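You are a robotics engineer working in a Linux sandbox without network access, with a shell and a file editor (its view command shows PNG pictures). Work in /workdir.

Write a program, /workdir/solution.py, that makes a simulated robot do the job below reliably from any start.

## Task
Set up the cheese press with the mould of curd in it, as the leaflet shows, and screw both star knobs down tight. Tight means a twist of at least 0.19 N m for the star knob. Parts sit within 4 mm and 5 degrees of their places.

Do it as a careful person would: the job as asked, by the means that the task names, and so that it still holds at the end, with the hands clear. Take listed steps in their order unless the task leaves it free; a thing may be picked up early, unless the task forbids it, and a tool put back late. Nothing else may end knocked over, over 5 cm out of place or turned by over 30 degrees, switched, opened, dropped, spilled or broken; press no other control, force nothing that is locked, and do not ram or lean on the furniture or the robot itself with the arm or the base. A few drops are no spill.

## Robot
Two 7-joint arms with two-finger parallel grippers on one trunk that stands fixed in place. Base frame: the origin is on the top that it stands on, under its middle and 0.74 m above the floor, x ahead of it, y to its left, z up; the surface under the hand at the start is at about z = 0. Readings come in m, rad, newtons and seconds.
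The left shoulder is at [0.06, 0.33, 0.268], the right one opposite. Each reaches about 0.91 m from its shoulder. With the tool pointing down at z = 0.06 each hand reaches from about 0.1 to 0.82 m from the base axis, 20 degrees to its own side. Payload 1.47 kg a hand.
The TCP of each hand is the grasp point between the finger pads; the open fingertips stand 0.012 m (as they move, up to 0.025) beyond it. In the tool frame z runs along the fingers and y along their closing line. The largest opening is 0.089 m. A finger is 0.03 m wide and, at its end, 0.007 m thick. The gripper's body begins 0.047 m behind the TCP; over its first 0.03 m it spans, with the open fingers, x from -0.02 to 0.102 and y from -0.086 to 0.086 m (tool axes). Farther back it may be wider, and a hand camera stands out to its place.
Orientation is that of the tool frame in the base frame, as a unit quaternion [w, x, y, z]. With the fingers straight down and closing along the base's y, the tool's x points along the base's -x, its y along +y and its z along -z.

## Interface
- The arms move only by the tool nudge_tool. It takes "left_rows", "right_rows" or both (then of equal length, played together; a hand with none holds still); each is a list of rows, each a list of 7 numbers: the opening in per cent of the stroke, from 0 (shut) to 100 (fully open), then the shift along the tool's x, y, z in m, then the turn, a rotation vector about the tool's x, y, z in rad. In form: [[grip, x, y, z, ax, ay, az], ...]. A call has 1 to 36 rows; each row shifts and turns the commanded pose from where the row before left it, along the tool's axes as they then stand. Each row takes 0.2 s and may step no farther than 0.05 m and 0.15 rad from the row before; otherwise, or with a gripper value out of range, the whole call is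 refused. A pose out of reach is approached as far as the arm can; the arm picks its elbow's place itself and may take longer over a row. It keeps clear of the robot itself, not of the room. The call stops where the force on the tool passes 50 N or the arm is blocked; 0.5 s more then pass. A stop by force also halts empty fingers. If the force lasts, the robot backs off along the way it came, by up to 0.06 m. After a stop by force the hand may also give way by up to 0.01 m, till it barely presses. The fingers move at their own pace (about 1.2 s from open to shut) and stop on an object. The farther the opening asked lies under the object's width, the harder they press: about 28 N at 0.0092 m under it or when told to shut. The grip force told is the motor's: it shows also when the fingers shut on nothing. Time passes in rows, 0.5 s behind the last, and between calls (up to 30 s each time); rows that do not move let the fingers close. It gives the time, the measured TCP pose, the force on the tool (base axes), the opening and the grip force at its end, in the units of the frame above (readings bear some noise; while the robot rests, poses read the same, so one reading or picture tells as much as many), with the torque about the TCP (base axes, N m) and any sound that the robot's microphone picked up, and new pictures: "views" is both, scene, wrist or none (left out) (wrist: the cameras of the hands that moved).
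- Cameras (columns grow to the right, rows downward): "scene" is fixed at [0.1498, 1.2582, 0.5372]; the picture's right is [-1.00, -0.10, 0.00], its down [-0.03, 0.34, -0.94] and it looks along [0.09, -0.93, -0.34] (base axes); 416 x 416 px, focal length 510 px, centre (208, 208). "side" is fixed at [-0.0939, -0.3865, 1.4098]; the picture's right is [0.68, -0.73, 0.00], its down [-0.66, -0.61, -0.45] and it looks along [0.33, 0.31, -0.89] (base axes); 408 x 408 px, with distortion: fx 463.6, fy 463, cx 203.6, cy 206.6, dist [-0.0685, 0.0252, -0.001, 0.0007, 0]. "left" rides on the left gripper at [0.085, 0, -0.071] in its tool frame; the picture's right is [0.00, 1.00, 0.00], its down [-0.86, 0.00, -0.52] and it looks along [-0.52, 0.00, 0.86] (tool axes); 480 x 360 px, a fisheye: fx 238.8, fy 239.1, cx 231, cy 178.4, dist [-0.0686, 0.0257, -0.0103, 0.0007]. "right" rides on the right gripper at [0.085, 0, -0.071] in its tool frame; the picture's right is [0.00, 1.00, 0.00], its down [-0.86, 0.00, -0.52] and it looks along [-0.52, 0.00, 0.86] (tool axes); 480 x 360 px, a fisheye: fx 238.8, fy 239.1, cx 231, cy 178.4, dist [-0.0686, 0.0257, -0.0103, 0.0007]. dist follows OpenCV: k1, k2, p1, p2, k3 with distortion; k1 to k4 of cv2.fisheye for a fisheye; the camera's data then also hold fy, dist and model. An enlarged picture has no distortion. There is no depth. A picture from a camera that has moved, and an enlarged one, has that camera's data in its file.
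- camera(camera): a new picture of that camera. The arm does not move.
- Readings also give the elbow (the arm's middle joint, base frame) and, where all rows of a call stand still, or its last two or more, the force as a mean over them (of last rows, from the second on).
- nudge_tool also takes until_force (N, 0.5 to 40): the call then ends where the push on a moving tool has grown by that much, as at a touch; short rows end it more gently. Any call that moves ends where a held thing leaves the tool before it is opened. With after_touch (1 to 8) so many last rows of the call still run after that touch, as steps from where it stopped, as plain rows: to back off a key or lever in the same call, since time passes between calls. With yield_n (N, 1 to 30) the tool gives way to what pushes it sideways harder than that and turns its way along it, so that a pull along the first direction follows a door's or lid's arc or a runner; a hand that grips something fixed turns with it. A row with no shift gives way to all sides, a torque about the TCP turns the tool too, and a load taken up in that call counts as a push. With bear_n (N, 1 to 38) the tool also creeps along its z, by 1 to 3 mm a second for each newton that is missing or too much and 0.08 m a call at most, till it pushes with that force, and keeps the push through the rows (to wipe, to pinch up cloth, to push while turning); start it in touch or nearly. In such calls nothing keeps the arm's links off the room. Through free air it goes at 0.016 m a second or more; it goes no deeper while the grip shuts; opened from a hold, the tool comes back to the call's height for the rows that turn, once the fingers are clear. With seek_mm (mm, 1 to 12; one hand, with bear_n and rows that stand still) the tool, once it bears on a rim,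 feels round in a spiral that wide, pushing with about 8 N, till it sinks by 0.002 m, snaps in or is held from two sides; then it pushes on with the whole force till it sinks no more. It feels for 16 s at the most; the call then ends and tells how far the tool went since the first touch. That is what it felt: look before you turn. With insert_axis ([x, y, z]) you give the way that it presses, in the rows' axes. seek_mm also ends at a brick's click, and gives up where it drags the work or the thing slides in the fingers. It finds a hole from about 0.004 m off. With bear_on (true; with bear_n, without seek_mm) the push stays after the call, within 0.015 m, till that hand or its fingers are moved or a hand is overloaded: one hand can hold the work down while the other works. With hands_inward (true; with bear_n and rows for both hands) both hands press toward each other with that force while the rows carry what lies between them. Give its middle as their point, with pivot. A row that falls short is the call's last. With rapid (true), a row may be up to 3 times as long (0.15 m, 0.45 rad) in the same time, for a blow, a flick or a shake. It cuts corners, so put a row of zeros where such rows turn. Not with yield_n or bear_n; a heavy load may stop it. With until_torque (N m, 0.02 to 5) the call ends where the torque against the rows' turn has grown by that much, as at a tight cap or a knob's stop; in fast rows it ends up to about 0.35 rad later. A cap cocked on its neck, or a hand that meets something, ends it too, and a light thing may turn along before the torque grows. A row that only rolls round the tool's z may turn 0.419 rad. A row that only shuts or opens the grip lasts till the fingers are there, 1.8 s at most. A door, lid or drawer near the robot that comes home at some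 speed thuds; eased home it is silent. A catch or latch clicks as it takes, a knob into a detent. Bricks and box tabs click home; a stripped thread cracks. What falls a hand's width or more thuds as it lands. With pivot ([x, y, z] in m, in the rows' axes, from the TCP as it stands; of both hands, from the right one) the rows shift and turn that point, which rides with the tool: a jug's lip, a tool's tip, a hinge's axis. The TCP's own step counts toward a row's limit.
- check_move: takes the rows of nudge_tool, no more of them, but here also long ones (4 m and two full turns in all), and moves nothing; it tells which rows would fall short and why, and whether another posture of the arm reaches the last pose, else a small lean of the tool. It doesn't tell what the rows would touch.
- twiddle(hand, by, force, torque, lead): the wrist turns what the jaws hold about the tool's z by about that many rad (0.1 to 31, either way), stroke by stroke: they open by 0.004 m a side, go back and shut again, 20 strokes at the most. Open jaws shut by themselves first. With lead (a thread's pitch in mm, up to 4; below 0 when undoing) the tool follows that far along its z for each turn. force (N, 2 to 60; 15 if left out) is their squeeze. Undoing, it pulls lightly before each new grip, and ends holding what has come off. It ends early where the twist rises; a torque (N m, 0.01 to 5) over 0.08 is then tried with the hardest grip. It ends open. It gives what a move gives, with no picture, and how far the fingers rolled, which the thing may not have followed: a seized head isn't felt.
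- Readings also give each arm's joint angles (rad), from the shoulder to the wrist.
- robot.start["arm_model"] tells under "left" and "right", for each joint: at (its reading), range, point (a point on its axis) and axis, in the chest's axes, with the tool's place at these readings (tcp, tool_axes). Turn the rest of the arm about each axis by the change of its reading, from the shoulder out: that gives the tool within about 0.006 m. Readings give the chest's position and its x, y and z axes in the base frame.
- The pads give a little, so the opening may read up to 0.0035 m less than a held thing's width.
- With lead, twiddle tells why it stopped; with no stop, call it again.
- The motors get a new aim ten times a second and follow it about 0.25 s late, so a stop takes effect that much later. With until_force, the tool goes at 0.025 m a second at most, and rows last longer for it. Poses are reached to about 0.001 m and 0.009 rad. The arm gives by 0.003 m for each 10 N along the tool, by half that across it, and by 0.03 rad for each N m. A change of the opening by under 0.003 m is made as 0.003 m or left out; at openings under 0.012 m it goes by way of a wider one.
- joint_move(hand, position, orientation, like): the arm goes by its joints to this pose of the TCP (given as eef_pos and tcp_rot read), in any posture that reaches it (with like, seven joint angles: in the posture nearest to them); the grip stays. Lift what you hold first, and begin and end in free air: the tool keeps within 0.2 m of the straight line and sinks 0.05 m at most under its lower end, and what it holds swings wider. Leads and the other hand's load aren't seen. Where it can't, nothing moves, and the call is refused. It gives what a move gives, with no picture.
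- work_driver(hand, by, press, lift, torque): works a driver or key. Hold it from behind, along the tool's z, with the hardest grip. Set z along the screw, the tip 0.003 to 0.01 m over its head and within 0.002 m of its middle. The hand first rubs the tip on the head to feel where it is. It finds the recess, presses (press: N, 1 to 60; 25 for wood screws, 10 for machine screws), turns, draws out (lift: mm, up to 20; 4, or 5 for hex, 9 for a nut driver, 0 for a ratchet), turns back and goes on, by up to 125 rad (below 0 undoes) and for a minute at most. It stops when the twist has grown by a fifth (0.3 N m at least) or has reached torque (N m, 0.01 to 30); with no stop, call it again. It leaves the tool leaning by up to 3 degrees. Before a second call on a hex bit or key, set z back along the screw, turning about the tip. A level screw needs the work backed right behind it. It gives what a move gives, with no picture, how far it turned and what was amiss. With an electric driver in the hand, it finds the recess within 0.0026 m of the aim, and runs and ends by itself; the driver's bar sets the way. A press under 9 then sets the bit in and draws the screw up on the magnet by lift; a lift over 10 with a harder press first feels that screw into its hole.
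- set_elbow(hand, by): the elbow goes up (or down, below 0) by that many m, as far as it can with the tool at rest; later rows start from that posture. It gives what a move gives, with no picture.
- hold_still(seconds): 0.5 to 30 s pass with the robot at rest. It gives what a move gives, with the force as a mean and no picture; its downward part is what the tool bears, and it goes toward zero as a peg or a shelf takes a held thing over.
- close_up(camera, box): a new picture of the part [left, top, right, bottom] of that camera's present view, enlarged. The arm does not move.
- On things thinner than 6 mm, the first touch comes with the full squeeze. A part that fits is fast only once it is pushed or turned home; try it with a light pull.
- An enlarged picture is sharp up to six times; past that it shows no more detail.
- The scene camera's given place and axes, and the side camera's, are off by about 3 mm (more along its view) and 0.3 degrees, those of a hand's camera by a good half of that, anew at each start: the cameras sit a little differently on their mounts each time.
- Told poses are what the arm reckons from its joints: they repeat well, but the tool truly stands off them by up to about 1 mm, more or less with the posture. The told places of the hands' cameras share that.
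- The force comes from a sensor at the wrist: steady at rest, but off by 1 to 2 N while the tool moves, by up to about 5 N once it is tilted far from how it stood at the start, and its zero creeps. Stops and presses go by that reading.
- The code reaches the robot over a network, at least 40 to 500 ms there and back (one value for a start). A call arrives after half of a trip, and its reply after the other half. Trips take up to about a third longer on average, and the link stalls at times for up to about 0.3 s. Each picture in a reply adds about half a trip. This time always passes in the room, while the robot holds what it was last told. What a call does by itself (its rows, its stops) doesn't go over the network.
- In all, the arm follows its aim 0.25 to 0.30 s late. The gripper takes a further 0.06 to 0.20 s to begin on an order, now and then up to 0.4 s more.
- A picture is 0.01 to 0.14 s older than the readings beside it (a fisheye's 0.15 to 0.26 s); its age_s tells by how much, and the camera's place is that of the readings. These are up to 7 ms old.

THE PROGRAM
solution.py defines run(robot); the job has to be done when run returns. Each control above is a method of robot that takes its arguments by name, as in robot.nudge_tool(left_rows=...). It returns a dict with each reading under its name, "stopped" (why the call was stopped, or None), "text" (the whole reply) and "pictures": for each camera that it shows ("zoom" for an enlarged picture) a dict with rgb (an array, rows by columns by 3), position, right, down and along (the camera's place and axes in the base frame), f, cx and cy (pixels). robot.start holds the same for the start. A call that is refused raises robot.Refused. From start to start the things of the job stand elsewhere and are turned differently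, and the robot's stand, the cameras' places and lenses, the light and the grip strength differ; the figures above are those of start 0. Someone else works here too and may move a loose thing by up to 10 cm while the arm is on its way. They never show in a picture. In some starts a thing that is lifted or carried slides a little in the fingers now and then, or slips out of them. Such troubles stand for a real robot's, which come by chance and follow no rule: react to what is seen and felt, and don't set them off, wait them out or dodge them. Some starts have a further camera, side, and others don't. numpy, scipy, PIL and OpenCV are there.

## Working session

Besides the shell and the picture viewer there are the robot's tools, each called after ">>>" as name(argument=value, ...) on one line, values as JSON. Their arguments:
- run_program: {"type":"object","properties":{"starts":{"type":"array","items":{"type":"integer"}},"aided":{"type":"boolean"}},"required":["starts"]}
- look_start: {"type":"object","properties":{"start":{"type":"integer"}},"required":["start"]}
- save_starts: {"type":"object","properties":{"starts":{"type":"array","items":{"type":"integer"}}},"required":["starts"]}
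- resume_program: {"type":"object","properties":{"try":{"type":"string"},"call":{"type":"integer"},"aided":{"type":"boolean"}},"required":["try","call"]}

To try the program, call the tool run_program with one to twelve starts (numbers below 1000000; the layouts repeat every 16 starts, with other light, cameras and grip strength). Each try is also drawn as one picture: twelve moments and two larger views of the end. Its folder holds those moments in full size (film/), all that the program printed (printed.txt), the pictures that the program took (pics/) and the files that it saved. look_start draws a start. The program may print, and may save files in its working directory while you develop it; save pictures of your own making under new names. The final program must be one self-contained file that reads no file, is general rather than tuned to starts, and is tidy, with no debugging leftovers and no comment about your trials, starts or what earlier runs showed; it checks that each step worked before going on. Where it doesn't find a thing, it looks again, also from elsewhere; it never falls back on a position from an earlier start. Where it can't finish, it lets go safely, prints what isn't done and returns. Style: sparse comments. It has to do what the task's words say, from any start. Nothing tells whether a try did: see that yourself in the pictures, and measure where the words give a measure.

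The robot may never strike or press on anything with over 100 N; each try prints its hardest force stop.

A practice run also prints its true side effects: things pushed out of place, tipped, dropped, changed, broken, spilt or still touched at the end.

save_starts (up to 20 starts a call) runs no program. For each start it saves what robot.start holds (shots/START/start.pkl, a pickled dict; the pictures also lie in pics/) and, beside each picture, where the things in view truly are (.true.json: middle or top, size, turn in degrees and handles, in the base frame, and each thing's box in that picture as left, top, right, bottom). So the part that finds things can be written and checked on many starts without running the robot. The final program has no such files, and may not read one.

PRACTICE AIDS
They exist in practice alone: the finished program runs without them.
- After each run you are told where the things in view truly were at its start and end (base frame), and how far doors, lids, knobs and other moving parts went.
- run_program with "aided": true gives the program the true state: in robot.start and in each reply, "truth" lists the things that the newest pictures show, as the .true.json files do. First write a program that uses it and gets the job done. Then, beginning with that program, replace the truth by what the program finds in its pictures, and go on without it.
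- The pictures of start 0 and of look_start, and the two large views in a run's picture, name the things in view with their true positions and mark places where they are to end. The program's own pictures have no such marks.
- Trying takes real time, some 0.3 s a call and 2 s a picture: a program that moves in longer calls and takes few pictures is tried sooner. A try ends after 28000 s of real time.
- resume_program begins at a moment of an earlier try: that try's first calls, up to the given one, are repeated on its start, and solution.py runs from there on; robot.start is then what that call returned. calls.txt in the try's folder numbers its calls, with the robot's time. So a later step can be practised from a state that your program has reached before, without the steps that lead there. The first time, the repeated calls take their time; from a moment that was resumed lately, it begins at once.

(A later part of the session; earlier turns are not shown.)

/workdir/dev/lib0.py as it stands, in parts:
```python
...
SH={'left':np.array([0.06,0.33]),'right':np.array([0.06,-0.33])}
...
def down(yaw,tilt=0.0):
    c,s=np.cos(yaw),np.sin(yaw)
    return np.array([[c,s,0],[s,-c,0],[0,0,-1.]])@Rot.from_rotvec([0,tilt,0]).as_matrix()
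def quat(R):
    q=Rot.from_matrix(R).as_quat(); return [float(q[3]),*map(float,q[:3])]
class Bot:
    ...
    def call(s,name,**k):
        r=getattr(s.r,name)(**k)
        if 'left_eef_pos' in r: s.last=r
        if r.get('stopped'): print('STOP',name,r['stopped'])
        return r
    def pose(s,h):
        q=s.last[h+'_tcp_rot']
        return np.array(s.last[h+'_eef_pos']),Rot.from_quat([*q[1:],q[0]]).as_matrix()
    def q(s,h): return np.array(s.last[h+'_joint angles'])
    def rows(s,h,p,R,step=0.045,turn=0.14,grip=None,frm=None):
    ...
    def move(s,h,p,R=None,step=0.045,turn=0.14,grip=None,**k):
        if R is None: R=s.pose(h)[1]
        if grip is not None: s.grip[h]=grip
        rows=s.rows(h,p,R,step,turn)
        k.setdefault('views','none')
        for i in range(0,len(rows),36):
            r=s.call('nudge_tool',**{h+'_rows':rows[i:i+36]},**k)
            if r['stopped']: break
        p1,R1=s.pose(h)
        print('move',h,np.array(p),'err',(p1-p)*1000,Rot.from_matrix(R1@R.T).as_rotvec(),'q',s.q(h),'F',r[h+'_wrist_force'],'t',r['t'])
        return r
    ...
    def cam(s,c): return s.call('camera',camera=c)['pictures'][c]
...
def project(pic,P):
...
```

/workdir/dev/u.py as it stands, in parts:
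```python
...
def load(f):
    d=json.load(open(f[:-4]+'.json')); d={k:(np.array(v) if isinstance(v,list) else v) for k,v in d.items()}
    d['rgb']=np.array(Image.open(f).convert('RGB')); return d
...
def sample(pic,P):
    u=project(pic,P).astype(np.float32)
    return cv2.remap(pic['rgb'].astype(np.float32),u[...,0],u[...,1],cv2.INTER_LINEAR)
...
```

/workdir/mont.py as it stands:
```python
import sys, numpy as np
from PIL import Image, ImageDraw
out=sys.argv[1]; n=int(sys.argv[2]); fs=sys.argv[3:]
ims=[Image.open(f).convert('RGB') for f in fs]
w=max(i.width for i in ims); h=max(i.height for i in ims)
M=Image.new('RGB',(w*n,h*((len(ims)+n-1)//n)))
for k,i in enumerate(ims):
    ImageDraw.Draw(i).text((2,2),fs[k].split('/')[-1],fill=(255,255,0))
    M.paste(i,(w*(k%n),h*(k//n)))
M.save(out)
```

>>> run_program(starts=[0], aided=true)

```text
start 0: the program ran to its end; ended at 61 s after 49 calls; force stops 0; side effects: none; picture: runs/006_start0/film.png
truly, at the start (base frame, m): press base middle [0.381, 0.02, 0.111], turned -93.0 degrees; whey dish middle [0.41, 0.295, 0.012], turned 30.0 degrees; curd mould middle [0.452, -0.183, 0.037], turned -92.0 degrees; follower disc middle [0.223, 0.22, 0.019], turned -11.0 degrees; pusher block middle [0.556, -0.249, 0.032], turned 94.0 degrees; press bar middle [0.117, 0.038, 0.009], turned -98.0 degrees; press spring middle [0.186, 0.38, 0.018], turned 56.0 degrees; thrust washer middle [0.224, -0.162, 0.005], turned -85.0 degrees; press spring middle [0.219, 0.318, 0.018], turned -154.0 degrees; thrust washer middle [0.413, -0.415, 0.005], turned -168.0 degrees; star knob middle [0.311, -0.338, 0.014], turned 67.0 degrees; star knob middle [0.567, -0.003, 0.014], turned -82.0 degrees; leaflet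 middle [0.655, 0.265, 0.133], turned -85.0 degrees
truly, at the end (base frame, m): press base middle [0.381, 0.02, 0.111], turned -93.0 degrees; whey dish middle [0.41, 0.295, 0.012], turned 30.0 degrees; curd mould middle [0.452, -0.183, 0.037], turned -92.0 degrees; follower disc middle [0.223, 0.22, 0.019], turned -11.0 degrees; pusher block middle [0.556, -0.249, 0.032], turned 94.0 degrees; press bar middle [0.117, 0.038, 0.009], turned -98.0 degrees; press spring middle [0.186, 0.38, 0.018], turned 56.0 degrees; thrust washer middle [0.224, -0.162, 0.005], turned -85.0 degrees; press spring middle [0.219, 0.318, 0.018], turned -154.0 degrees; thrust washer middle [0.413, -0.415, 0.005], turned -168.0 degrees; star knob middle [0.311, -0.338, 0.014], turned 67.0 degrees; star knob middle [0.567, -0.003, 0.014], turned -82.0 degrees; leaflet middle [0.655, 0.265, 0.133], turned -85.0 degrees
move right [ 0.4  -0.3   0.25] err [-0.1 -0.4 -0.4] [-0.0029  0.0034 -0.0071] q [ 0.082 -0.45   0.005  2.41   0.     1.187 -0.408] F [0.0, -0.1, 0.2] t 4.4
vert [-0.2 -0.2  9.7] [-0.  0. -4.] 5.6
vert [-0.2 -0.3 -0.7] [-0.  0. -4.] 6.7
vert [0.2 0.1 9.5] [-0.  0. -4.] 7.8
vert [-0.1 -0.  -0.2] [-0.  0. -4.] 9.0
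vert [0.2 0.1 9.4] [-0.  0. -4.] 10.1
vert [-0.1  0.  -0.5] [-0.  0. -4.] 11.3
x+.2 wig [-0.   0.1 -0.6] [-0.  0. -4.] 12.4
x+.2 wig [ 0.6 -0.8 -0. ] [-0.  0. -4.] 13.5
x+.2 wig [ 0.9 -0.6 -0.4] [-0.  0. -4.] 14.7
x+.2 wig [ 1.  -0.6 -0.5] [-0.  0. -4.] 15.8
x+.2 wig [ 1.  -0.4  0.4] [-0.  0. -4.] 16.9
x+.2 wig [ 1.4 -0.1 -0.4] [-0.  0. -4.] 18.1
x+.2 wig [ 1.4 -0.1 -0.4] [-0.  0. -4.] 19.2
x+.2 wig [ 1.9  0.1 -0.6] [-0.  0. -4.] 20.4
rz+2 wig [2.1 0.1 0.1] [-0.  0. -4.] 21.5
rz+2 wig [ 1.3 -0.1 -0.6] [-0.  0. -4.] 22.8
rz+2 wig [ 1.  -0.2  0.5] [-0.  0. -4.] 23.9
rz+2 wig [ 1.5  0.4 -0.4] [ 0. -0.  4.] 25.0
rz+2 wig [1.6 0.4 0.1] [ 0. -0.  4.] 26.2
rz+2 wig [ 1.8 -0.5 -0.1] [ 0. -0.  4.] 27.4
rz+2 rwig [ 1.8 -0.3 -0.2] [-2. -0.  8.] 28.5
rz+2 rwig [ 1.8 -0.3 -0.1] [-2. -0.  8.] 29.6
rz+2 rwig [ 1.8 -0.3 -0. ] [-2. -0. 12.] 30.8
rz+2 rwig [ 1.8 -0.3  0.1] [-2. -0. 15.] 31.9
rz+2 rwig [ 1.7 -0.2  0.2] [-2. -0. 15.] 33.1
rz+2 rwig [ 1.8 -0.3 -0.9] [-2. -0. 18.] 34.2
y+.3 [ 1.9 -0.3 -0.8] [-2. -0. 18.] 35.2
y+.3 [ 1.8 -0.3 -0.8] [-2. -0. 18.] 36.1
y+.3 [ 1.5  0.7 -0.6] [-2. -0. 18.] 37.1
y+.3 [ 1.5  0.7 -0.6] [-2. -0. 18.] 38.0
y+.3 [ 1.5  0.7 -0.6] [-2. -0. 18.] 39.0
y+.3 [ 1.5  0.7 -0.6] [-2. -0. 18.] 39.9
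y+.3 [ 2.2  2.1 -0.5] [-2. -0. 18.] 40.9
y+.3 [ 2.1  2.  -0.5] [-2. -0. 18.] 41.9
rx+3 [ 2.1  2.  -0.5] [-2. -0. 18.] 42.8
rx+3 [ 2.1  2.  -0.5] [ 8.  2. 18.] 43.7
rx+3 [ 2.   2.1 -0.5] [ 8.  2. 18.] 44.7
rx+3 [ 2.   2.1 -0.5] [ 8.  2. 18.] 45.6
rx+3 [ 2.   2.1 -0.4] [17.  6. 18.] 46.6
rx+3 [ 2.   2.2 -0.4] [15.  6. 18.] 47.6
far [120.9  63.7   0.1] [18.  2. 16.] 49.7
far [ 2.4  2.3 -1.7] [16.  2. 18.] 51.8
far [121.4  63.9  -0.3] [18.  1. 16.] 53.3
far [ 2.1  2.3 -1. ] [15.  6. 18.] 54.6
uf [1.8 1.8 8.8] [16.  2. 18.] 56.7
uf [ 1.8  2.  -0.7] [17.  4. 18.] 58.1
uf [1.5 1.7 8.7] [18.  2. 18.] 59.4
uf [ 1.7  1.7 -0.2] [16.  2. 18.] 60.7
```

```bash
cd /workdir; cat > dev/e4.py <<'E'
def run(robot):
    b=Bot(robot)
    for h in ('left','right'):
        p,R=b.pose(h); b.move(h,[p[0],p[1],0.40],R)
    for h,sg in (('left',1),('right',-1)):
        r=b.call('joint_move',hand=h,position=[0.2,0.7*sg,0.40],orientation=quat(down(1.2*sg)),like=[-1.2,-0.3,0,1.95,0,1.5,0]); print(r['t'],b.q(h),b.pose(h)[0])
    for h,sg in (('left',1),('right',-1)):
        for x,y in ((0.28,0.45),(0.53,0.42),(0.53,0.14),(0.28,0.14),(0.13,0.13)):
            b.move(h,[x,y*sg,0.35],down(0)); b.cam(h)
        b.move(h,[0.35,0.2*sg,0.35],down(0))
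        for t in b.truth:
            c=np.array(t['centre'])
            if t['name'] in('leaflet','press base') or min(np.linalg.norm(c[:2]-s) for s in SH.values())>0.18 and np.linalg.norm(c[:2])>0.14: continue
            out=''
            for yaw in np.radians(np.arange(-150,151,60)):
                R=down(yaw); rows=b.rows(h,[c[0],c[1],0.2],R,9,9 if 0 else 1.5); rows.append([100,0,0,0.175,0,0,0])
                try: out+='Y' if 'every' in robot.check_move(**{h+'_rows':rows})['text'] else '.'
                except robot.Refused as e: out+='R'
            print('REACH',h,t['name'],c,np.linalg.norm(c[:2]-SH[h]).round(3),out)
        b.move(h,[0.2,0.7*sg,0.4],down(1.2*sg))
E
cat dev/lib0.py dev/e4.py | sed "s/print('move',h/0 and print('move',h/" > solution.py
```

```text
(no output)
```

>>> run_program(starts=[2,6,12], aided=true)

```text
start 2: the program ran to its end; ended at 50 s after 76 calls; force stops 0; side effects: none; picture: runs/007_start2/film.png
truly, at the start (base frame, m): press base middle [0.417, -0.052, 0.111], turned 73.0 degrees; whey dish middle [0.32, 0.231, 0.012], turned -112.0 degrees; curd mould middle [0.5, -0.297, 0.037], turned 37.0 degrees; follower disc middle [0.29, 0.466, 0.019], turned 102.0 degrees; pusher block middle [0.286, -0.426, 0.032], turned 86.0 degrees; press bar middle [0.215, -0.051, 0.009], turned -86.0 degrees; press spring middle [0.423, 0.359, 0.018], turned -121.0 degrees; thrust washer middle [0.106, -0.254, 0.005], turned -69.0 degrees; press spring middle [0.208, 0.26, 0.018], turned 177.0 degrees; thrust washer middle [0.197, -0.358, 0.005], turned 25.0 degrees; star knob middle [0.114, 0.013, 0.014], turned 58.0 degrees; star knob middle [0.343, -0.266, 0.014], turned 160.0 degrees; leaflet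 middle [0.619, 0.333, 0.133], turned -84.0 degrees
truly, at the end (base frame, m): press base middle [0.417, -0.052, 0.111], turned 73.0 degrees; whey dish middle [0.32, 0.231, 0.012], turned -112.0 degrees; curd mould middle [0.5, -0.297, 0.037], turned 37.0 degrees; follower disc middle [0.29, 0.466, 0.019], turned 102.0 degrees; pusher block middle [0.286, -0.426, 0.032], turned 86.0 degrees; press bar middle [0.215, -0.051, 0.009], turned -86.0 degrees; press spring middle [0.423, 0.359, 0.018], turned -121.0 degrees; thrust washer middle [0.106, -0.254, 0.005], turned -69.0 degrees; press spring middle [0.208, 0.26, 0.018], turned 177.0 degrees; thrust washer middle [0.197, -0.358, 0.005], turned 25.0 degrees; star knob middle [0.114, 0.013, 0.014], turned 58.0 degrees; star knob middle [0.343, -0.266, 0.014], turned 160.0 degrees
6.1 [-1.157 -0.257 -0.044  1.813 -0.01   1.58   0.002] [0.2001 0.6995 0.4006]
9.7 [-1.147 -0.246 -0.052  1.803 -0.012  1.588  0.003] [ 0.1999 -0.7004  0.4003]
REACH left thrust washer [ 0.106 -0.254  0.005] 0.586 ......
REACH left press spring [0.208 0.26  0.018] 0.164 ......
REACH left thrust washer [ 0.197 -0.358  0.005] 0.702 ......
REACH left star knob [0.114 0.013 0.014] 0.322 Y.YY.Y
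REACH right thrust washer [ 0.106 -0.254  0.005] 0.089 ......
REACH right press spring [0.208 0.26  0.018] 0.608 ......
REACH right thrust washer [ 0.197 -0.358  0.005] 0.14 ......
REACH right star knob [0.114 0.013 0.014] 0.347 Y.YY.Y

start 6: the program ran to its end; ended at 61 s after 76 calls; force stops 0; side effects: none; picture: runs/007_start6/film.png
truly, at the start (base frame, m): press base middle [0.38, -0.142, 0.111], turned -166.0 degrees; whey dish middle [0.338, 0.123, 0.012], turned -19.0 degrees; curd mould middle [0.343, -0.448, 0.037], turned -143.0 degrees; follower disc middle [0.118, 0.202, 0.019], turned 56.0 degrees; pusher block middle [0.217, -0.457, 0.032], turned -138.0 degrees; press bar middle [0.176, -0.115, 0.009], turned -95.0 degrees; press spring middle [0.22, 0.324, 0.018], turned 14.0 degrees; thrust washer middle [-0.011, -0.256, 0.005], turned -108.0 degrees; press spring middle [0.189, 0.078, 0.018], turned 5.0 degrees; thrust washer middle [0.244, -0.316, 0.005], turned 90.0 degrees; star knob middle [0.097, -0.209, 0.014], turned -115.0 degrees; star knob middle [0.102, -0.134, 0.014], turned -148.0 degrees; leaflet middle [0.551, 0.206, 0.133], turned -91.0 degrees
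truly, at the end (base frame, m): press base middle [0.38, -0.142, 0.111], turned -166.0 degrees; whey dish middle [0.338, 0.123, 0.012], turned -19.0 degrees; curd mould middle [0.343, -0.448, 0.037], turned -143.0 degrees; follower disc middle [0.118, 0.202, 0.019], turned 56.0 degrees; pusher block middle [0.217, -0.457, 0.032], turned -138.0 degrees; press bar middle [0.176, -0.115, 0.009], turned -95.0 degrees; press spring middle [0.22, 0.324, 0.018], turned 14.0 degrees; thrust washer middle [-0.011, -0.256, 0.005], turned -108.0 degrees; press spring middle [0.189, 0.078, 0.018], turned 5.0 degrees; thrust washer middle [0.244, -0.316, 0.005], turned 90.0 degrees; star knob middle [0.097, -0.209, 0.014], turned -115.0 degrees; star knob middle [0.102, -0.134, 0.014], turned -148.0 degrees
6.4 [-1.154 -0.25  -0.045  1.808 -0.01   1.587  0.003] [0.2002 0.6996 0.4   ]
10.2 [-1.154 -0.248 -0.045  1.805 -0.012  1.587  0.   ] [ 0.2001 -0.7003  0.4003]
REACH left follower disc [0.118 0.202 0.019] 0.141 ......
REACH left press spring [0.22  0.324 0.018] 0.16 ......
REACH left thrust washer [-0.011 -0.256  0.005] 0.59 ......
REACH left star knob [ 0.097 -0.209  0.014] 0.54 ......
REACH right follower disc [0.118 0.202 0.019] 0.535 ......
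REACH right press spring [0.22  0.324 0.018] 0.673 ..YY..
REACH right thrust washer [-0.011 -0.256  0.005] 0.103 ......
REACH right star knob [ 0.097 -0.209  0.014] 0.127 ......

start 12: the program ran to its end; ended at 54 s after 64 calls; force stops 0; side effects: none; picture: runs/007_start12/film.png
truly, at the start (base frame, m): press base middle [0.351, 0.155, 0.111], turned 5.0 degrees; whey dish middle [0.439, 0.479, 0.012], turned 149.0 degrees; curd mould middle [0.567, -0.041, 0.037], turned 103.0 degrees; follower disc middle [0.201, 0.506, 0.019], turned -87.0 degrees; pusher block middle [0.417, -0.057, 0.032], turned 3.0 degrees; press bar middle [0.13, 0.021, 0.009], turned 103.0 degrees; press spring middle [0.298, 0.439, 0.018], turned -176.0 degrees; thrust washer middle [0.109, 0.204, 0.005], turned 50.0 degrees; press spring middle [0.211, 0.331, 0.018], turned -86.0 degrees; thrust washer middle [0.351, -0.089, 0.005], turned -177.0 degrees; star knob middle [0.268, 0.368, 0.014], turned -172.0 degrees; star knob middle [0.529, 0.142, 0.014], turned 156.0 degrees
truly, at the end (base frame, m): press base middle [0.351, 0.155, 0.111], turned 5.0 degrees; whey dish middle [0.439, 0.479, 0.012], turned 149.0 degrees; curd mould middle [0.567, -0.041, 0.037], turned 103.0 degrees; follower disc middle [0.201, 0.506, 0.019], turned -87.0 degrees; pusher block middle [0.417, -0.057, 0.032], turned 3.0 degrees; press bar middle [0.13, 0.021, 0.009], turned 103.0 degrees; press spring middle [0.298, 0.439, 0.018], turned -176.0 degrees; thrust washer middle [0.109, 0.204, 0.005], turned 50.0 degrees; press spring middle [0.211, 0.331, 0.018], turned -86.0 degrees; thrust washer middle [0.351, -0.089, 0.005], turned -177.0 degrees; star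 knob middle [0.268, 0.368, 0.014], turned -172.0 degrees; star knob middle [0.529, 0.142, 0.014], turned 156.0 degrees
5.7 [-1.143 -0.25  -0.054  1.808 -0.014  1.583  0.002] [0.2003 0.7003 0.3995]
9.8 [-1.169 -0.251 -0.033  1.808 -0.007  1.585 -0.002] [ 0.2    -0.6999  0.4004]
REACH left press bar [0.13  0.021 0.009] 0.317 YYYYYY
REACH left thrust washer [0.109 0.204 0.005] 0.135 ......
REACH left press spring [0.211 0.331 0.018] 0.151 ......
REACH right press bar [0.13  0.021 0.009] 0.358 YYYYYY
REACH right thrust washer [0.109 0.204 0.005] 0.536 ......
REACH right press spring [0.211 0.331 0.018] 0.678 ......
```

```bash
cd /workdir; cat > dev/e5.py <<'E'
def run(robot):
    b=Bot(robot)
    for h in ('left','right'):
        p,R=b.pose(h); b.move(h,[p[0],p[1],0.40],R)
    for h,sg in (('left',1),('right',-1)):
        r=b.call('joint_move',hand=h,position=[0.2,0.7*sg,0.40],orientation=quat(down(1.2*sg)),like=[-1.2,-0.3,0,1.95,0,1.5,0])
    h='right'
    def chk(h,c,yaw,tilt,tag):
        R=down(yaw,-np.radians(tilt)); rows=b.rows(h,[c[0],c[1],0.2],R,9,1.5); rows.append([40,*map(float,R.T@[0,0,c[2]-0.2]),0,0,0])
        t=robot.check_move(**{h+'_rows':rows})['text']
        print(tag,t.split('short: ')[-1][:230])
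    b.move(h,[0.33,-0.2,0.3],down(0.5))
    for r in (0.2,0.17,0.14,0.115,0.09):
        c=[0.06+r*np.cos(0.9),-0.33+r*np.sin(0.9),0.026]
        for dy,t in ((0,0),(1.57,0),(0,10),(0,20),(0,30),(0,40)):
            chk(h,c,0.9+dy,t,f'r{r} dy{dy} t{t}')
    b.move(h,[0.2,-0.7,0.4],down(-1.2))
    h='left'
    b.move(h,[0.33,0.0,0.3],down(-0.5))
    for c in ([0.106,-0.254,0.026],[0.197,-0.358,0.026],[-0.011,-0.256,0.026],[0.097,-0.209,0.03]):
        for yaw in (0,0.8,1.57,-0.8): chk(h,c,yaw,0,f'L {c} {yaw}')
E
cat dev/lib0.py dev/e5.py | sed "s/print('move',h/0 and print('move',h/" > solution.py
```

```text
(no output)
```

>>> run_program(starts=[2])

```text
start 2: the program ran to its end; ended at 25 s after 53 calls; force stops 0; side effects: none; picture: runs/008_start2/film.png
truly, at the start (base frame, m): press base middle [0.417, -0.052, 0.111], turned 73.0 degrees; whey dish middle [0.32, 0.231, 0.012], turned -112.0 degrees; curd mould middle [0.5, -0.297, 0.037], turned 37.0 degrees; follower disc middle [0.29, 0.466, 0.019], turned 102.0 degrees; pusher block middle [0.286, -0.426, 0.032], turned 86.0 degrees; press bar middle [0.215, -0.051, 0.009], turned -86.0 degrees; press spring middle [0.423, 0.359, 0.018], turned -121.0 degrees; thrust washer middle [0.106, -0.254, 0.005], turned -69.0 degrees; press spring middle [0.208, 0.26, 0.018], turned 177.0 degrees; thrust washer middle [0.197, -0.358, 0.005], turned 25.0 degrees; star knob middle [0.114, 0.013, 0.014], turned 58.0 degrees; star knob middle [0.343, -0.266, 0.014], turned 160.0 degrees; leaflet middle [0.619, 0.333, 0.133], turned -84.0 degrees
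truly, at the end (base frame, m): press base middle [0.417, -0.052, 0.111], turned 73.0 degrees; whey dish middle [0.32, 0.231, 0.012], turned -112.0 degrees; curd mould middle [0.5, -0.297, 0.037], turned 37.0 degrees; follower disc middle [0.29, 0.466, 0.019], turned 102.0 degrees; pusher block middle [0.286, -0.426, 0.032], turned 86.0 degrees; press bar middle [0.215, -0.051, 0.009], turned -86.0 degrees; press spring middle [0.423, 0.359, 0.018], turned -121.0 degrees; thrust washer middle [0.106, -0.254, 0.005], turned -69.0 degrees; press spring middle [0.208, 0.26, 0.018], turned 177.0 degrees; thrust washer middle [0.197, -0.358, 0.005], turned 25.0 degrees; star knob middle [0.114, 0.013, 0.014], turned 58.0 degrees; star knob middle [0.343, -0.266, 0.014], turned 160.0 degrees
4, 0.026] -0.8 row 1, 2 (row 1: the arm would meet the robot's body; short by 0.128 m and 0.105 rad; no clear posture reaches the last pose from here)
L [0.197, -0.358, 0.026] 0 row 1, 2 (row 1: the arm would meet the other arm; short by 0.123 m and 0.157 rad; no clear posture reaches the last pose from here; it does with the tool turned by [-0.192, 0.192, 0.0] rad about the base axes)
L [0.197, -0.358, 0.026] 0.8 row 1, 2 (row 1: the arm would meet the other arm; short by 0.125 m and 0.419 rad; no clear posture reaches the last pose from here; it does with the tool turned by [-0.384, 0.367, 0.0] rad about the base axes)
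L [0.197, -0.358, 0.026] 1.57 row 2, 3 (row 2: the arm would meet the other arm; short by 0.103 m and 0.541 rad; no clear posture reaches the last pose from here)
L [0.197, -0.358, 0.026] -0.8 row 1, 2 (row 1: the arm would meet the other arm; short by 0.156 m and 0.105 rad; no clear posture reaches the last pose from here; it does with the tool turned by [-0.175, 0.192, 0.0] rad about the base axes)
L [-0.011, -0.256, 0.026] 0 row 1, 2 (row 1: the arm would meet the other arm; short by 0.181 m and 0.209 rad; no clear posture reaches the last pose from here)
L [-0.011, -0.256, 0.026] 0.8 row 1, 2 (row 1: the arm would meet the other arm; short by 0.185 m and 0.559 rad; no clear posture reaches the last pose from here)
L [-0.011, -0.256, 0.026] 1.57 row 2, 3, 4 (row 2: the arm would meet the other arm; short by 0.041 m and 0.384 rad; no clear posture reaches the last pose from here)
L [-0.011, -0.256, 0.026] -0.8 row 1, 2 (row 1: the arm would meet the robot's body; short by 0.169 m and 0.122 rad; no clear posture reaches the last pose from here)
L [0.097, -0.209, 0.03] 0 row 1, 2 (row 1: the arm would meet the robot's body; short by 0.092 m and 0.14 rad; no clear posture reaches the last pose from here; it does with the tool turned by [-0.524, 0.0, 0.0] rad about the base axes)
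L [0.097, -0.209, 0.03] 0.8 row 1, 2 (row 1: the arm would meet the robot's body; short by 0.071 m and 0.279 rad; another posture of the arm reaches the last pose)
L [0.097, -0.209, 0.03] 1.57 row 2, 3 (row 2: the arm would meet the robot's body; short by 0.07 m and 0.436 rad; another posture of the arm reaches the last pose)
L [0.097, -0.209, 0.03] -0.8 row 1, 2 (row 1: the arm would meet the robot's body; short by 0.069 m and 0.052 rad; no clear posture reaches the last pose from here; it does with the tool turned by [-0.192, -0.175, 0.0] rad about the base axes)
```

```bash
cd /workdir; cat runs/008_start2/printed.txt | head -24 | cut -c1-250
```

```text
r0.2 dy0 t0 every row is in reach
r0.2 dy1.57 t0 every row is in reach
r0.2 dy0 t10 every row is in reach
r0.2 dy0 t20 every row is in reach
r0.2 dy0 t30 every row is in reach
r0.2 dy0 t40 every row is in reach
r0.17 dy0 t0 row 2 (row 2: joint 2, 4 at its end (1 is at the shoulder); short by 0.025 m and 0.0 rad; another posture of the arm reaches the last pose)
r0.17 dy1.57 t0 row 3 (row 3: joint 2, 4 at its end (1 is at the shoulder); short by 0.023 m and 0.0 rad; another posture of the arm reaches the last pose)
r0.17 dy0 t10 every row is in reach
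r0.17 dy0 t20 every row is in reach
r0.17 dy0 t30 every row is in reach
r0.17 dy0 t40 every row is in reach
r0.14 dy0 t0 row 2 (row 2: joint 2, 4 at its end (1 is at the shoulder); short by 0.075 m and 0.0 rad; another posture of the arm reaches the last pose)
r0.14 dy1.57 t0 row 2, 3 (row 2: the arm would meet the robot's body; short by 0.019 m and 0.175 rad; no clear posture reaches the last pose from here; it does with the tool turned by [-0.209, 0.157, 0.0] rad about the base axes)
r0.14 dy0 t10 every row is in reach
r0.14 dy0 t20 every row is in reach
r0.14 dy0 t30 every row is in reach
r0.14 dy0 t40 every row is in reach
r0.115 dy0 t0 row 1, 2 (row 1: the arm would meet the robot's body; short by 0.01 m and 0.017 rad; no clear posture reaches the last pose from here; it does with the tool turned by [-0.262, -0.035, 0.0] rad about the base axes)
r0.115 dy1.57 t0 row 2, 3 (row 2: the arm would meet the robot's body; short by 0.043 m and 0.367 rad; no clear posture reaches the last pose from here)
r0.115 dy0 t10 row 2 (row 2: joint 2, 4 at its end (1 is at the shoulder); short by 0.033 m and 0.0 rad; another posture of the arm reaches the last pose)
r0.115 dy0 t20 every row is in reach
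r0.115 dy0 t30 every row is in reach
r0.115 dy0 t40 every row is in reach
```

```bash
cd /workdir; cat runs/008_start2/printed.txt | sed -n 25,33p | cut -c1-250; python3 - <<'E'
import json,glob,numpy as np
for s in range(16):
    T={}
    for f in glob.glob(f'shots/{s}/pics/*.true.json'):
        for t in json.load(open(f))['things']: T[(t['name'],tuple(t['centre']))]=t
    o=[]
    for (n,c) in T:
        r=min(np.hypot(c[0]-.06,c[1]-.33),np.hypot(c[0]-.06,c[1]+.33))
        if r<0.215: o.append(f"{n.split()[-1]} {r:.3f}")
    print(s,o)
E
```

```text
r0.09 dy0 t0 row 1, 2 (row 1: the arm would meet the robot's body; short by 0.037 m and 0.052 rad; no clear posture reaches the last pose from here; it does with the tool turned by [-0.524, -0.07, 0.0] rad about the base axes)
r0.09 dy1.57 t0 row 2, 3 (row 2: the arm would meet the robot's body; short by 0.063 m and 0.506 rad; no clear posture reaches the last pose from here)
r0.09 dy0 t10 row 1, 2 (row 1: the arm would meet the robot's body; short by 0.025 m and 0.052 rad; no clear posture reaches the last pose from here; it does with the tool turned by [-0.262, -0.035, 0.035] rad about the base axes)
r0.09 dy0 t20 row 2 (row 2: the arm would meet the robot's body; short by 0.171 m and 0.0 rad; no clear posture reaches the last pose from here; it does with the tool turned by [-0.157, -0.192, 0.087] rad about the base axes)
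r0.09 dy0 t30 every row is in reach
r0.09 dy0 t40 every row is in reach
L [0.106, -0.254, 0.026] 0 row 1, 2 (row 1: the arm would meet the robot's body; short by 0.132 m and 0.192 rad; no clear posture reaches the last pose from here)
L [0.106, -0.254, 0.026] 0.8 row 1, 2 (row 1: the arm would meet the robot's body; short by 0.107 m and 0.401 rad; no clear posture reaches the last pose from here)
L [0.106, -0.254, 0.026] 1.57 row 2, 3 (row 2: the arm would meet the robot's body; short by 0.109 m and 0.646 rad; no clear posture reaches the last pose from here)
0 ['disc 0.197', 'spring 0.136', 'spring 0.159']
1 ['disc 0.131', 'block 0.185']
2 ['washer 0.089', 'spring 0.164', 'washer 0.140']
3 ['block 0.163', 'washer 0.185', 'knob 0.189']
4 ['bar 0.213', 'washer 0.142', 'spring 0.201']
5 ['block 0.205', 'spring 0.176', 'spring 0.154']
6 ['disc 0.141', 'block 0.202', 'spring 0.160', 'washer 0.103', 'washer 0.185', 'knob 0.127', 'knob 0.200']
7 ['spring 0.177', 'knob 0.146']
8 ['disc 0.167', 'spring 0.196', 'washer 0.145']
9 ['bar 0.195', 'spring 0.146', 'washer 0.156']
10 ['disc 0.188', 'washer 0.147', 'knob 0.122']
11 ['block 0.175', 'spring 0.108']
12 ['washer 0.135', 'spring 0.151', 'knob 0.211']
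13 ['spring 0.195', 'washer 0.177', 'washer 0.177', 'knob 0.174']
14 ['disc 0.137', 'knob 0.206']
15 ['block 0.132']
```

```bash
cd /workdir; cat > dev/e6.py <<'E'
def run(robot):
    b=Bot(robot)
    for h in ('left','right'):
        p,R=b.pose(h); b.move(h,[p[0],p[1],0.40],R)
    for h,sg in (('left',1),('right',-1)):
        r=b.call('joint_move',hand=h,position=[0.2,0.7*sg,0.40],orientation=quat(down(1.2*sg)),like=[-1.2,-0.3,0,1.95,0,1.5,0])
    for h,sg in (('left',1),('right',-1)):
        for x,y in ((0.28,0.45),(0.53,0.42),(0.53,0.14),(0.28,0.14),(0.13,0.13)):
            b.move(h,[x,y*sg,0.35],down(0)); b.cam(h)
        b.move(h,[0.35,0.2*sg,0.35],down(0))
        b.move(h,[0.2,0.7*sg,0.4],down(1.2*sg))
E
cat dev/lib0.py dev/e6.py | sed "s/print('move',h/0 and print('move',h/" > solution.py
cat > dev/mos.py <<'E'
exec(open('/workdir/dev/u.py').read())
import glob
fs=[f for f in sorted(glob.glob(sys.argv[1]+'/pics/*.png')) if '000_' not in f]
x,y=np.meshgrid(np.arange(0.8,-0.1,-0.002),np.arange(0.7,-0.7,-0.002),indexing='ij')
P=np.stack([x,y,0*x+0.01],-1)
ims=[sample(load(f),P).astype(np.uint8) for f in fs]
Image.fromarray(np.vstack([np.hstack([cv2.resize(i,None,fx=.55,fy=.55,interpolation=cv2.INTER_AREA) for i in ims[k*5:k*5+5]]) for k in range(2)])).save('/workdir/m.png')
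E
python3 dev/mos.py runs/007_start6; python3 mont.py m2.png 4 $(ls runs/007_start6/pics/*right.png | grep -v 000_ | sed -n '1p;3p;4p;5p')
```

```text
(no output)
```

View /workdir/m2.png

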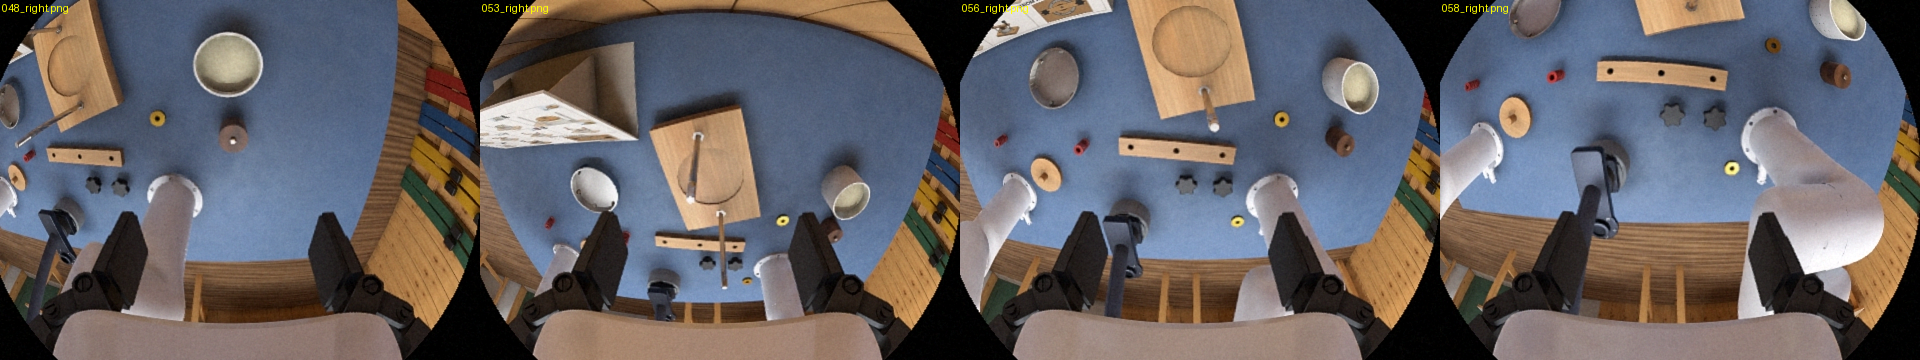

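>>> save_starts(starts=[16,17,18,19,20,21,22,23,24,25,26,27,28,29,30,31])

```text
shots/16: start.pkl, pics/000_scene.true.json, pics/000_right.true.json, pics/000_left.true.json, pics/000_side.true.json
shots/17: start.pkl, pics/000_scene.true.json, pics/000_right.true.json, pics/000_left.true.json, pics/000_side.true.json
shots/18: start.pkl, pics/000_scene.true.json, pics/000_right.true.json, pics/000_left.true.json, pics/000_side.true.json
shots/19: start.pkl, pics/000_scene.true.json, pics/000_right.true.json, pics/000_left.true.json, pics/000_side.true.json
shots/20: start.pkl, pics/000_scene.true.json, pics/000_right.true.json, pics/000_left.true.json, pics/000_side.true.json
shots/21: start.pkl, pics/000_scene.true.json, pics/000_right.true.json, pics/000_left.true.json, pics/000_side.true.json
shots/22: start.pkl, pics/000_scene.true.json, pics/000_right.true.json, pics/000_left.true.json, pics/000_side.true.json
shots/23: start.pkl, pics/000_scene.true.json, pics/000_right.true.json, pics/000_left.true.json, pics/000_side.true.json
shots/24: start.pkl, pics/000_scene.true.json, pics/000_right.true.json, pics/000_left.true.json, pics/000_side.true.json
shots/25: start.pkl, pics/000_scene.true.json, pics/000_right.true.json, pics/000_left.true.json, pics/000_side.true.json
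shots/26: start.pkl, pics/000_scene.true.json, pics/000_right.true.json, pics/000_left.true.json, pics/000_side.true.json
shots/27: start.pkl, pics/000_scene.true.json, pics/000_right.true.json, pics/000_left.true.json, pics/000_side.true.json
shots/28: start.pkl, pics/000_scene.true.json, pics/000_right.true.json, pics/000_left.true.json, pics/000_side.true.json
shots/29: start.pkl, pics/000_scene.true.json, pics/000_right.true.json, pics/000_left.true.json, pics/000_side.true.json
shots/30: start.pkl, pics/000_scene.true.json, pics/000_right.true.json, pics/000_left.true.json, pics/000_side.true.json
shots/31: start.pkl, pics/000_scene.true.json, pics/000_right.true.json, pics/000_left.true.json, pics/000_side.true.json
```

>>> save_starts(starts=[32,33,34,35,36,37,38,39,40,41,42,43,44,45,46,47])

```text
shots/32: start.pkl, pics/000_scene.true.json, pics/000_right.true.json, pics/000_left.true.json, pics/000_side.true.json
shots/33: start.pkl, pics/000_scene.true.json, pics/000_right.true.json, pics/000_left.true.json, pics/000_side.true.json
shots/34: start.pkl, pics/000_scene.true.json, pics/000_right.true.json, pics/000_left.true.json, pics/000_side.true.json
shots/35: start.pkl, pics/000_scene.true.json, pics/000_right.true.json, pics/000_left.true.json, pics/000_side.true.json
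shots/36: start.pkl, pics/000_scene.true.json, pics/000_right.true.json, pics/000_left.true.json, pics/000_side.true.json
shots/37: start.pkl, pics/000_scene.true.json, pics/000_right.true.json, pics/000_left.true.json, pics/000_side.true.json
shots/38: start.pkl, pics/000_scene.true.json, pics/000_right.true.json, pics/000_left.true.json, pics/000_side.true.json
shots/39: start.pkl, pics/000_scene.true.json, pics/000_right.true.json, pics/000_left.true.json, pics/000_side.true.json
shots/40: start.pkl, pics/000_scene.true.json, pics/000_right.true.json, pics/000_left.true.json, pics/000_side.true.json
shots/41: start.pkl, pics/000_scene.true.json, pics/000_right.true.json, pics/000_left.true.json, pics/000_side.true.json
shots/42: start.pkl, pics/000_scene.true.json, pics/000_right.true.json, pics/000_left.true.json, pics/000_side.true.json
shots/43: start.pkl, pics/000_scene.true.json, pics/000_right.true.json, pics/000_left.true.json, pics/000_side.true.json
shots/44: start.pkl, pics/000_scene.true.json, pics/000_right.true.json, pics/000_left.true.json, pics/000_side.true.json
shots/45: start.pkl, pics/000_scene.true.json, pics/000_right.true.json, pics/000_left.true.json, pics/000_side.true.json
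shots/46: start.pkl, pics/000_scene.true.json, pics/000_right.true.json, pics/000_left.true.json, pics/000_side.true.json
shots/47: start.pkl, pics/000_scene.true.json, pics/000_right.true.json, pics/000_left.true.json, pics/000_side.true.json
```

```bash
cd /workdir; cat > dev/col.py <<'E'
exec(open('/workdir/dev/u.py').read())
import glob
from collections import defaultdict
FACE={'whey dish':(0.03,0.004),'curd mould':(0.02,0.055),'follower disc':(0.035,0.014),'pusher block':(0.017,0.051),'press spring':(0.0085,0.033),'thrust washer':(0.0105,0.009),'star knob':(0.008,0.028),'press bar':(0.012,0.018),'press base':(0.05,0.027)}
S=defaultdict(list); tabs=[]; th=[]
for s in range(48):
    d=pickle.load(open(f'shots/{s}/start.pkl','rb'))
    for c in('left','right'):
        p=d['pictures'][c]
        x,y=np.meshgrid(np.arange(0.2,0.6,0.005),p['position'][1]+np.arange(-0.3,0.3,0.005))
        C=sample(p,np.stack([x,y,0*x],-1)).reshape(-1,3)+4
        F=lambda C:np.stack([np.log(C[...,0]/C[...,2]),np.log(C[...,0]/C[...,1]),np.log(C.mean(-1))],-1)
        f=F(C); t=np.median(f[f[:,0]<np.percentile(f[:,0],40)],0); tabs.append(t)
        th.append(cv2.resize(p['rgb'],(160,120),interpolation=cv2.INTER_AREA))
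        for o in json.load(open(f'shots/{s}/pics/000_{c}.true.json'))['things']:
            if o['name'] not in FACE: continue
            r,z=FACE[o['name']]; a=np.linspace(0,6.28,24)
            P=np.stack([o['centre'][0]+r*np.cos(a),o['centre'][1]+r*np.sin(a),0*a+z],-1)[None]
            u=project(p,P)[0].mean(0)
            if not(50<u[0]<410 and 15<u[1]<195): continue
            S[o['name']].append(np.median(F(sample(p,P)+4)[0],0)-t)
print('table',np.percentile(tabs,[0,5,50,95,100],axis=0).T.round(2))
for k,v in S.items(): print(k,len(v),*np.percentile(v,[2,10,50,90,98],axis=0).T.round(2))
Image.fromarray(np.vstack([np.hstack(th[i*12:i*12+12]) for i in range(8)])).save('m.png')
E
python3 dev/col.py
```

```text
table [[-0.62 -0.55 -0.44 -0.32 -0.22]
 [-0.31 -0.27 -0.19 -0.15 -0.08]
 [ 4.04  4.36  4.53  4.69  4.77]]
press base 81 [0.97 0.99 1.03 1.07 1.12] [0.41 0.42 0.44 0.46 0.49] [-0.04  0.33  0.43  0.5   0.53]
whey dish 69 [0.39 0.46 0.56 0.63 0.68] [0.23 0.25 0.29 0.33 0.35] [-0.08 -0.02  0.06  0.21  0.29]
curd mould 41 [0.64 0.65 0.68 0.7  0.73] [0.22 0.23 0.24 0.26 0.27] [0.46 0.51 0.57 0.67 0.69]
follower disc 25 [0.95 0.99 1.03 1.07 1.11] [0.41 0.42 0.44 0.46 0.48] [0.31 0.35 0.44 0.53 0.53]
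press spring 67 [0.94 1.01 1.42 1.58 1.6 ] [0.77 0.87 1.18 1.29 1.33] [-0.37 -0.31 -0.14  0.03  0.16]
thrust washer 53 [1.11 1.27 1.59 1.88 2.1 ] [0.4  0.44 0.53 0.63 0.66] [-0.61 -0.52 -0.25 -0.    0.18]
star knob 51 [0.42 0.44 0.48 0.55 0.63] [0.22 0.23 0.26 0.29 0.35] [-0.93 -0.88 -0.78 -0.7  -0.6 ]
pusher block 29 [0.97 1.02 1.16 1.2  1.21] [0.52 0.53 0.58 0.6  0.61] [-0.44 -0.39 -0.31 -0.23 -0.2 ]
press bar 26 [0.84 0.94 0.97 1.05 1.08] [0.37 0.4  0.42 0.44 0.46] [0.18 0.32 0.5  0.57 0.69]
```

View /workdir/m.png

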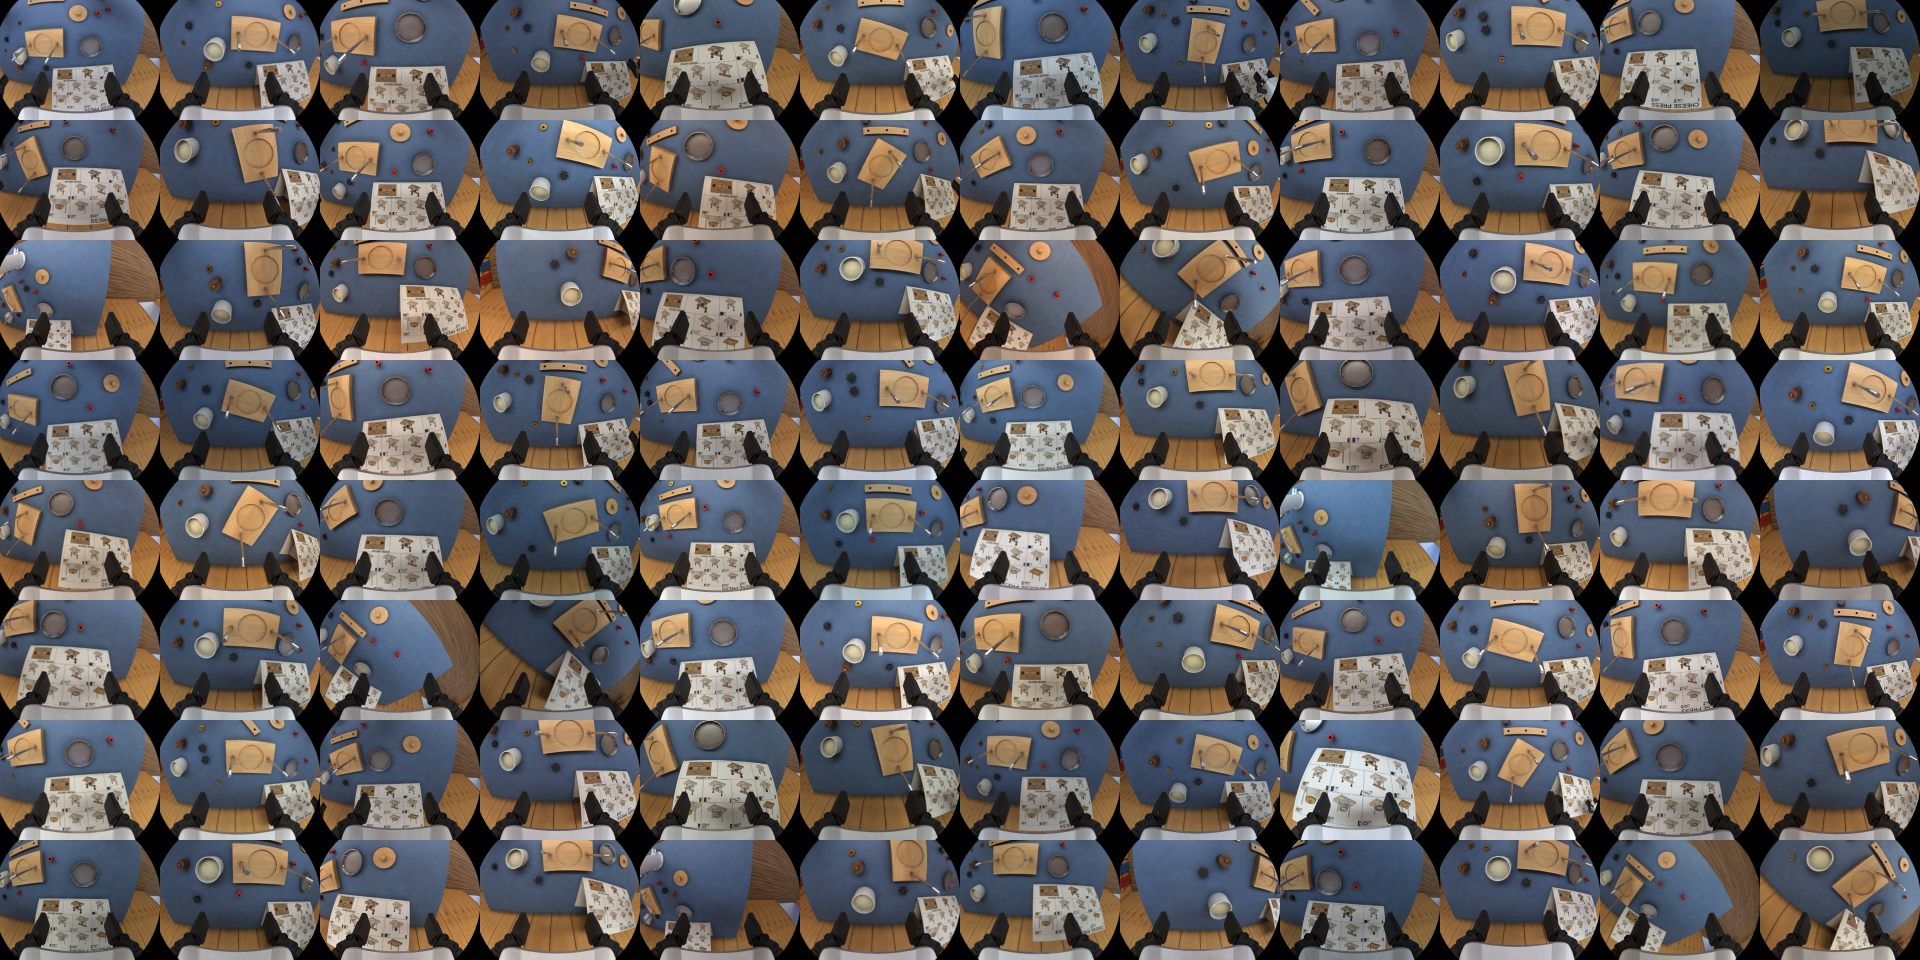

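```bash
cd /workdir; cat > dev/wall.py <<'E'
exec(open('/workdir/dev/u.py').read())
x,y=np.meshgrid(np.arange(1.3,-0.5,-0.006),np.arange(1.2,-1.2,-0.006),indexing='ij')
P=np.stack([x,y,0*x],-1); ims=[]
for s in range(16):
    blue=np.zeros(x.shape,bool); seen=np.zeros(x.shape,bool)
    for k in (s,s+16,s+32):
        d=pickle.load(open(f'shots/{k}/start.pkl','rb'))
        for c,p in d['pictures'].items():
            C=sample(p,P); front=(P-p['position'])@p['along']>0.05
            blue|=(np.log((C[...,0]+4)/(C[...,2]+4))<-0.25)&front&(C[...,1]>C[...,0]); seen|=front&(C.sum(-1)>30)
    im=np.zeros((*x.shape,3),np.uint8); im[seen]=(120,90,60); im[blue]=(60,100,200)
    Q=lambda a,b:(int((1.2-b)/0.006),int((1.3-a)/0.006))
    for yy in (0.33,-0.33):
        cv2.circle(im,Q(0.06,yy),10,(255,255,255),1); cv2.circle(im,Q(0.06,yy),int(0.5/0.006),(255,255,0),1)
    cv2.putText(im,str(s),(5,20),0,0.6,(255,255,255)); ims.append(im)
Image.fromarray(np.vstack([np.hstack(ims[i*4:i*4+4]) for i in range(4)])).save('m.png')
E
python3 dev/wall.py; python3 mont.py m2.png 4 shots/15/pics/*.png
```

```text
(no output)
```

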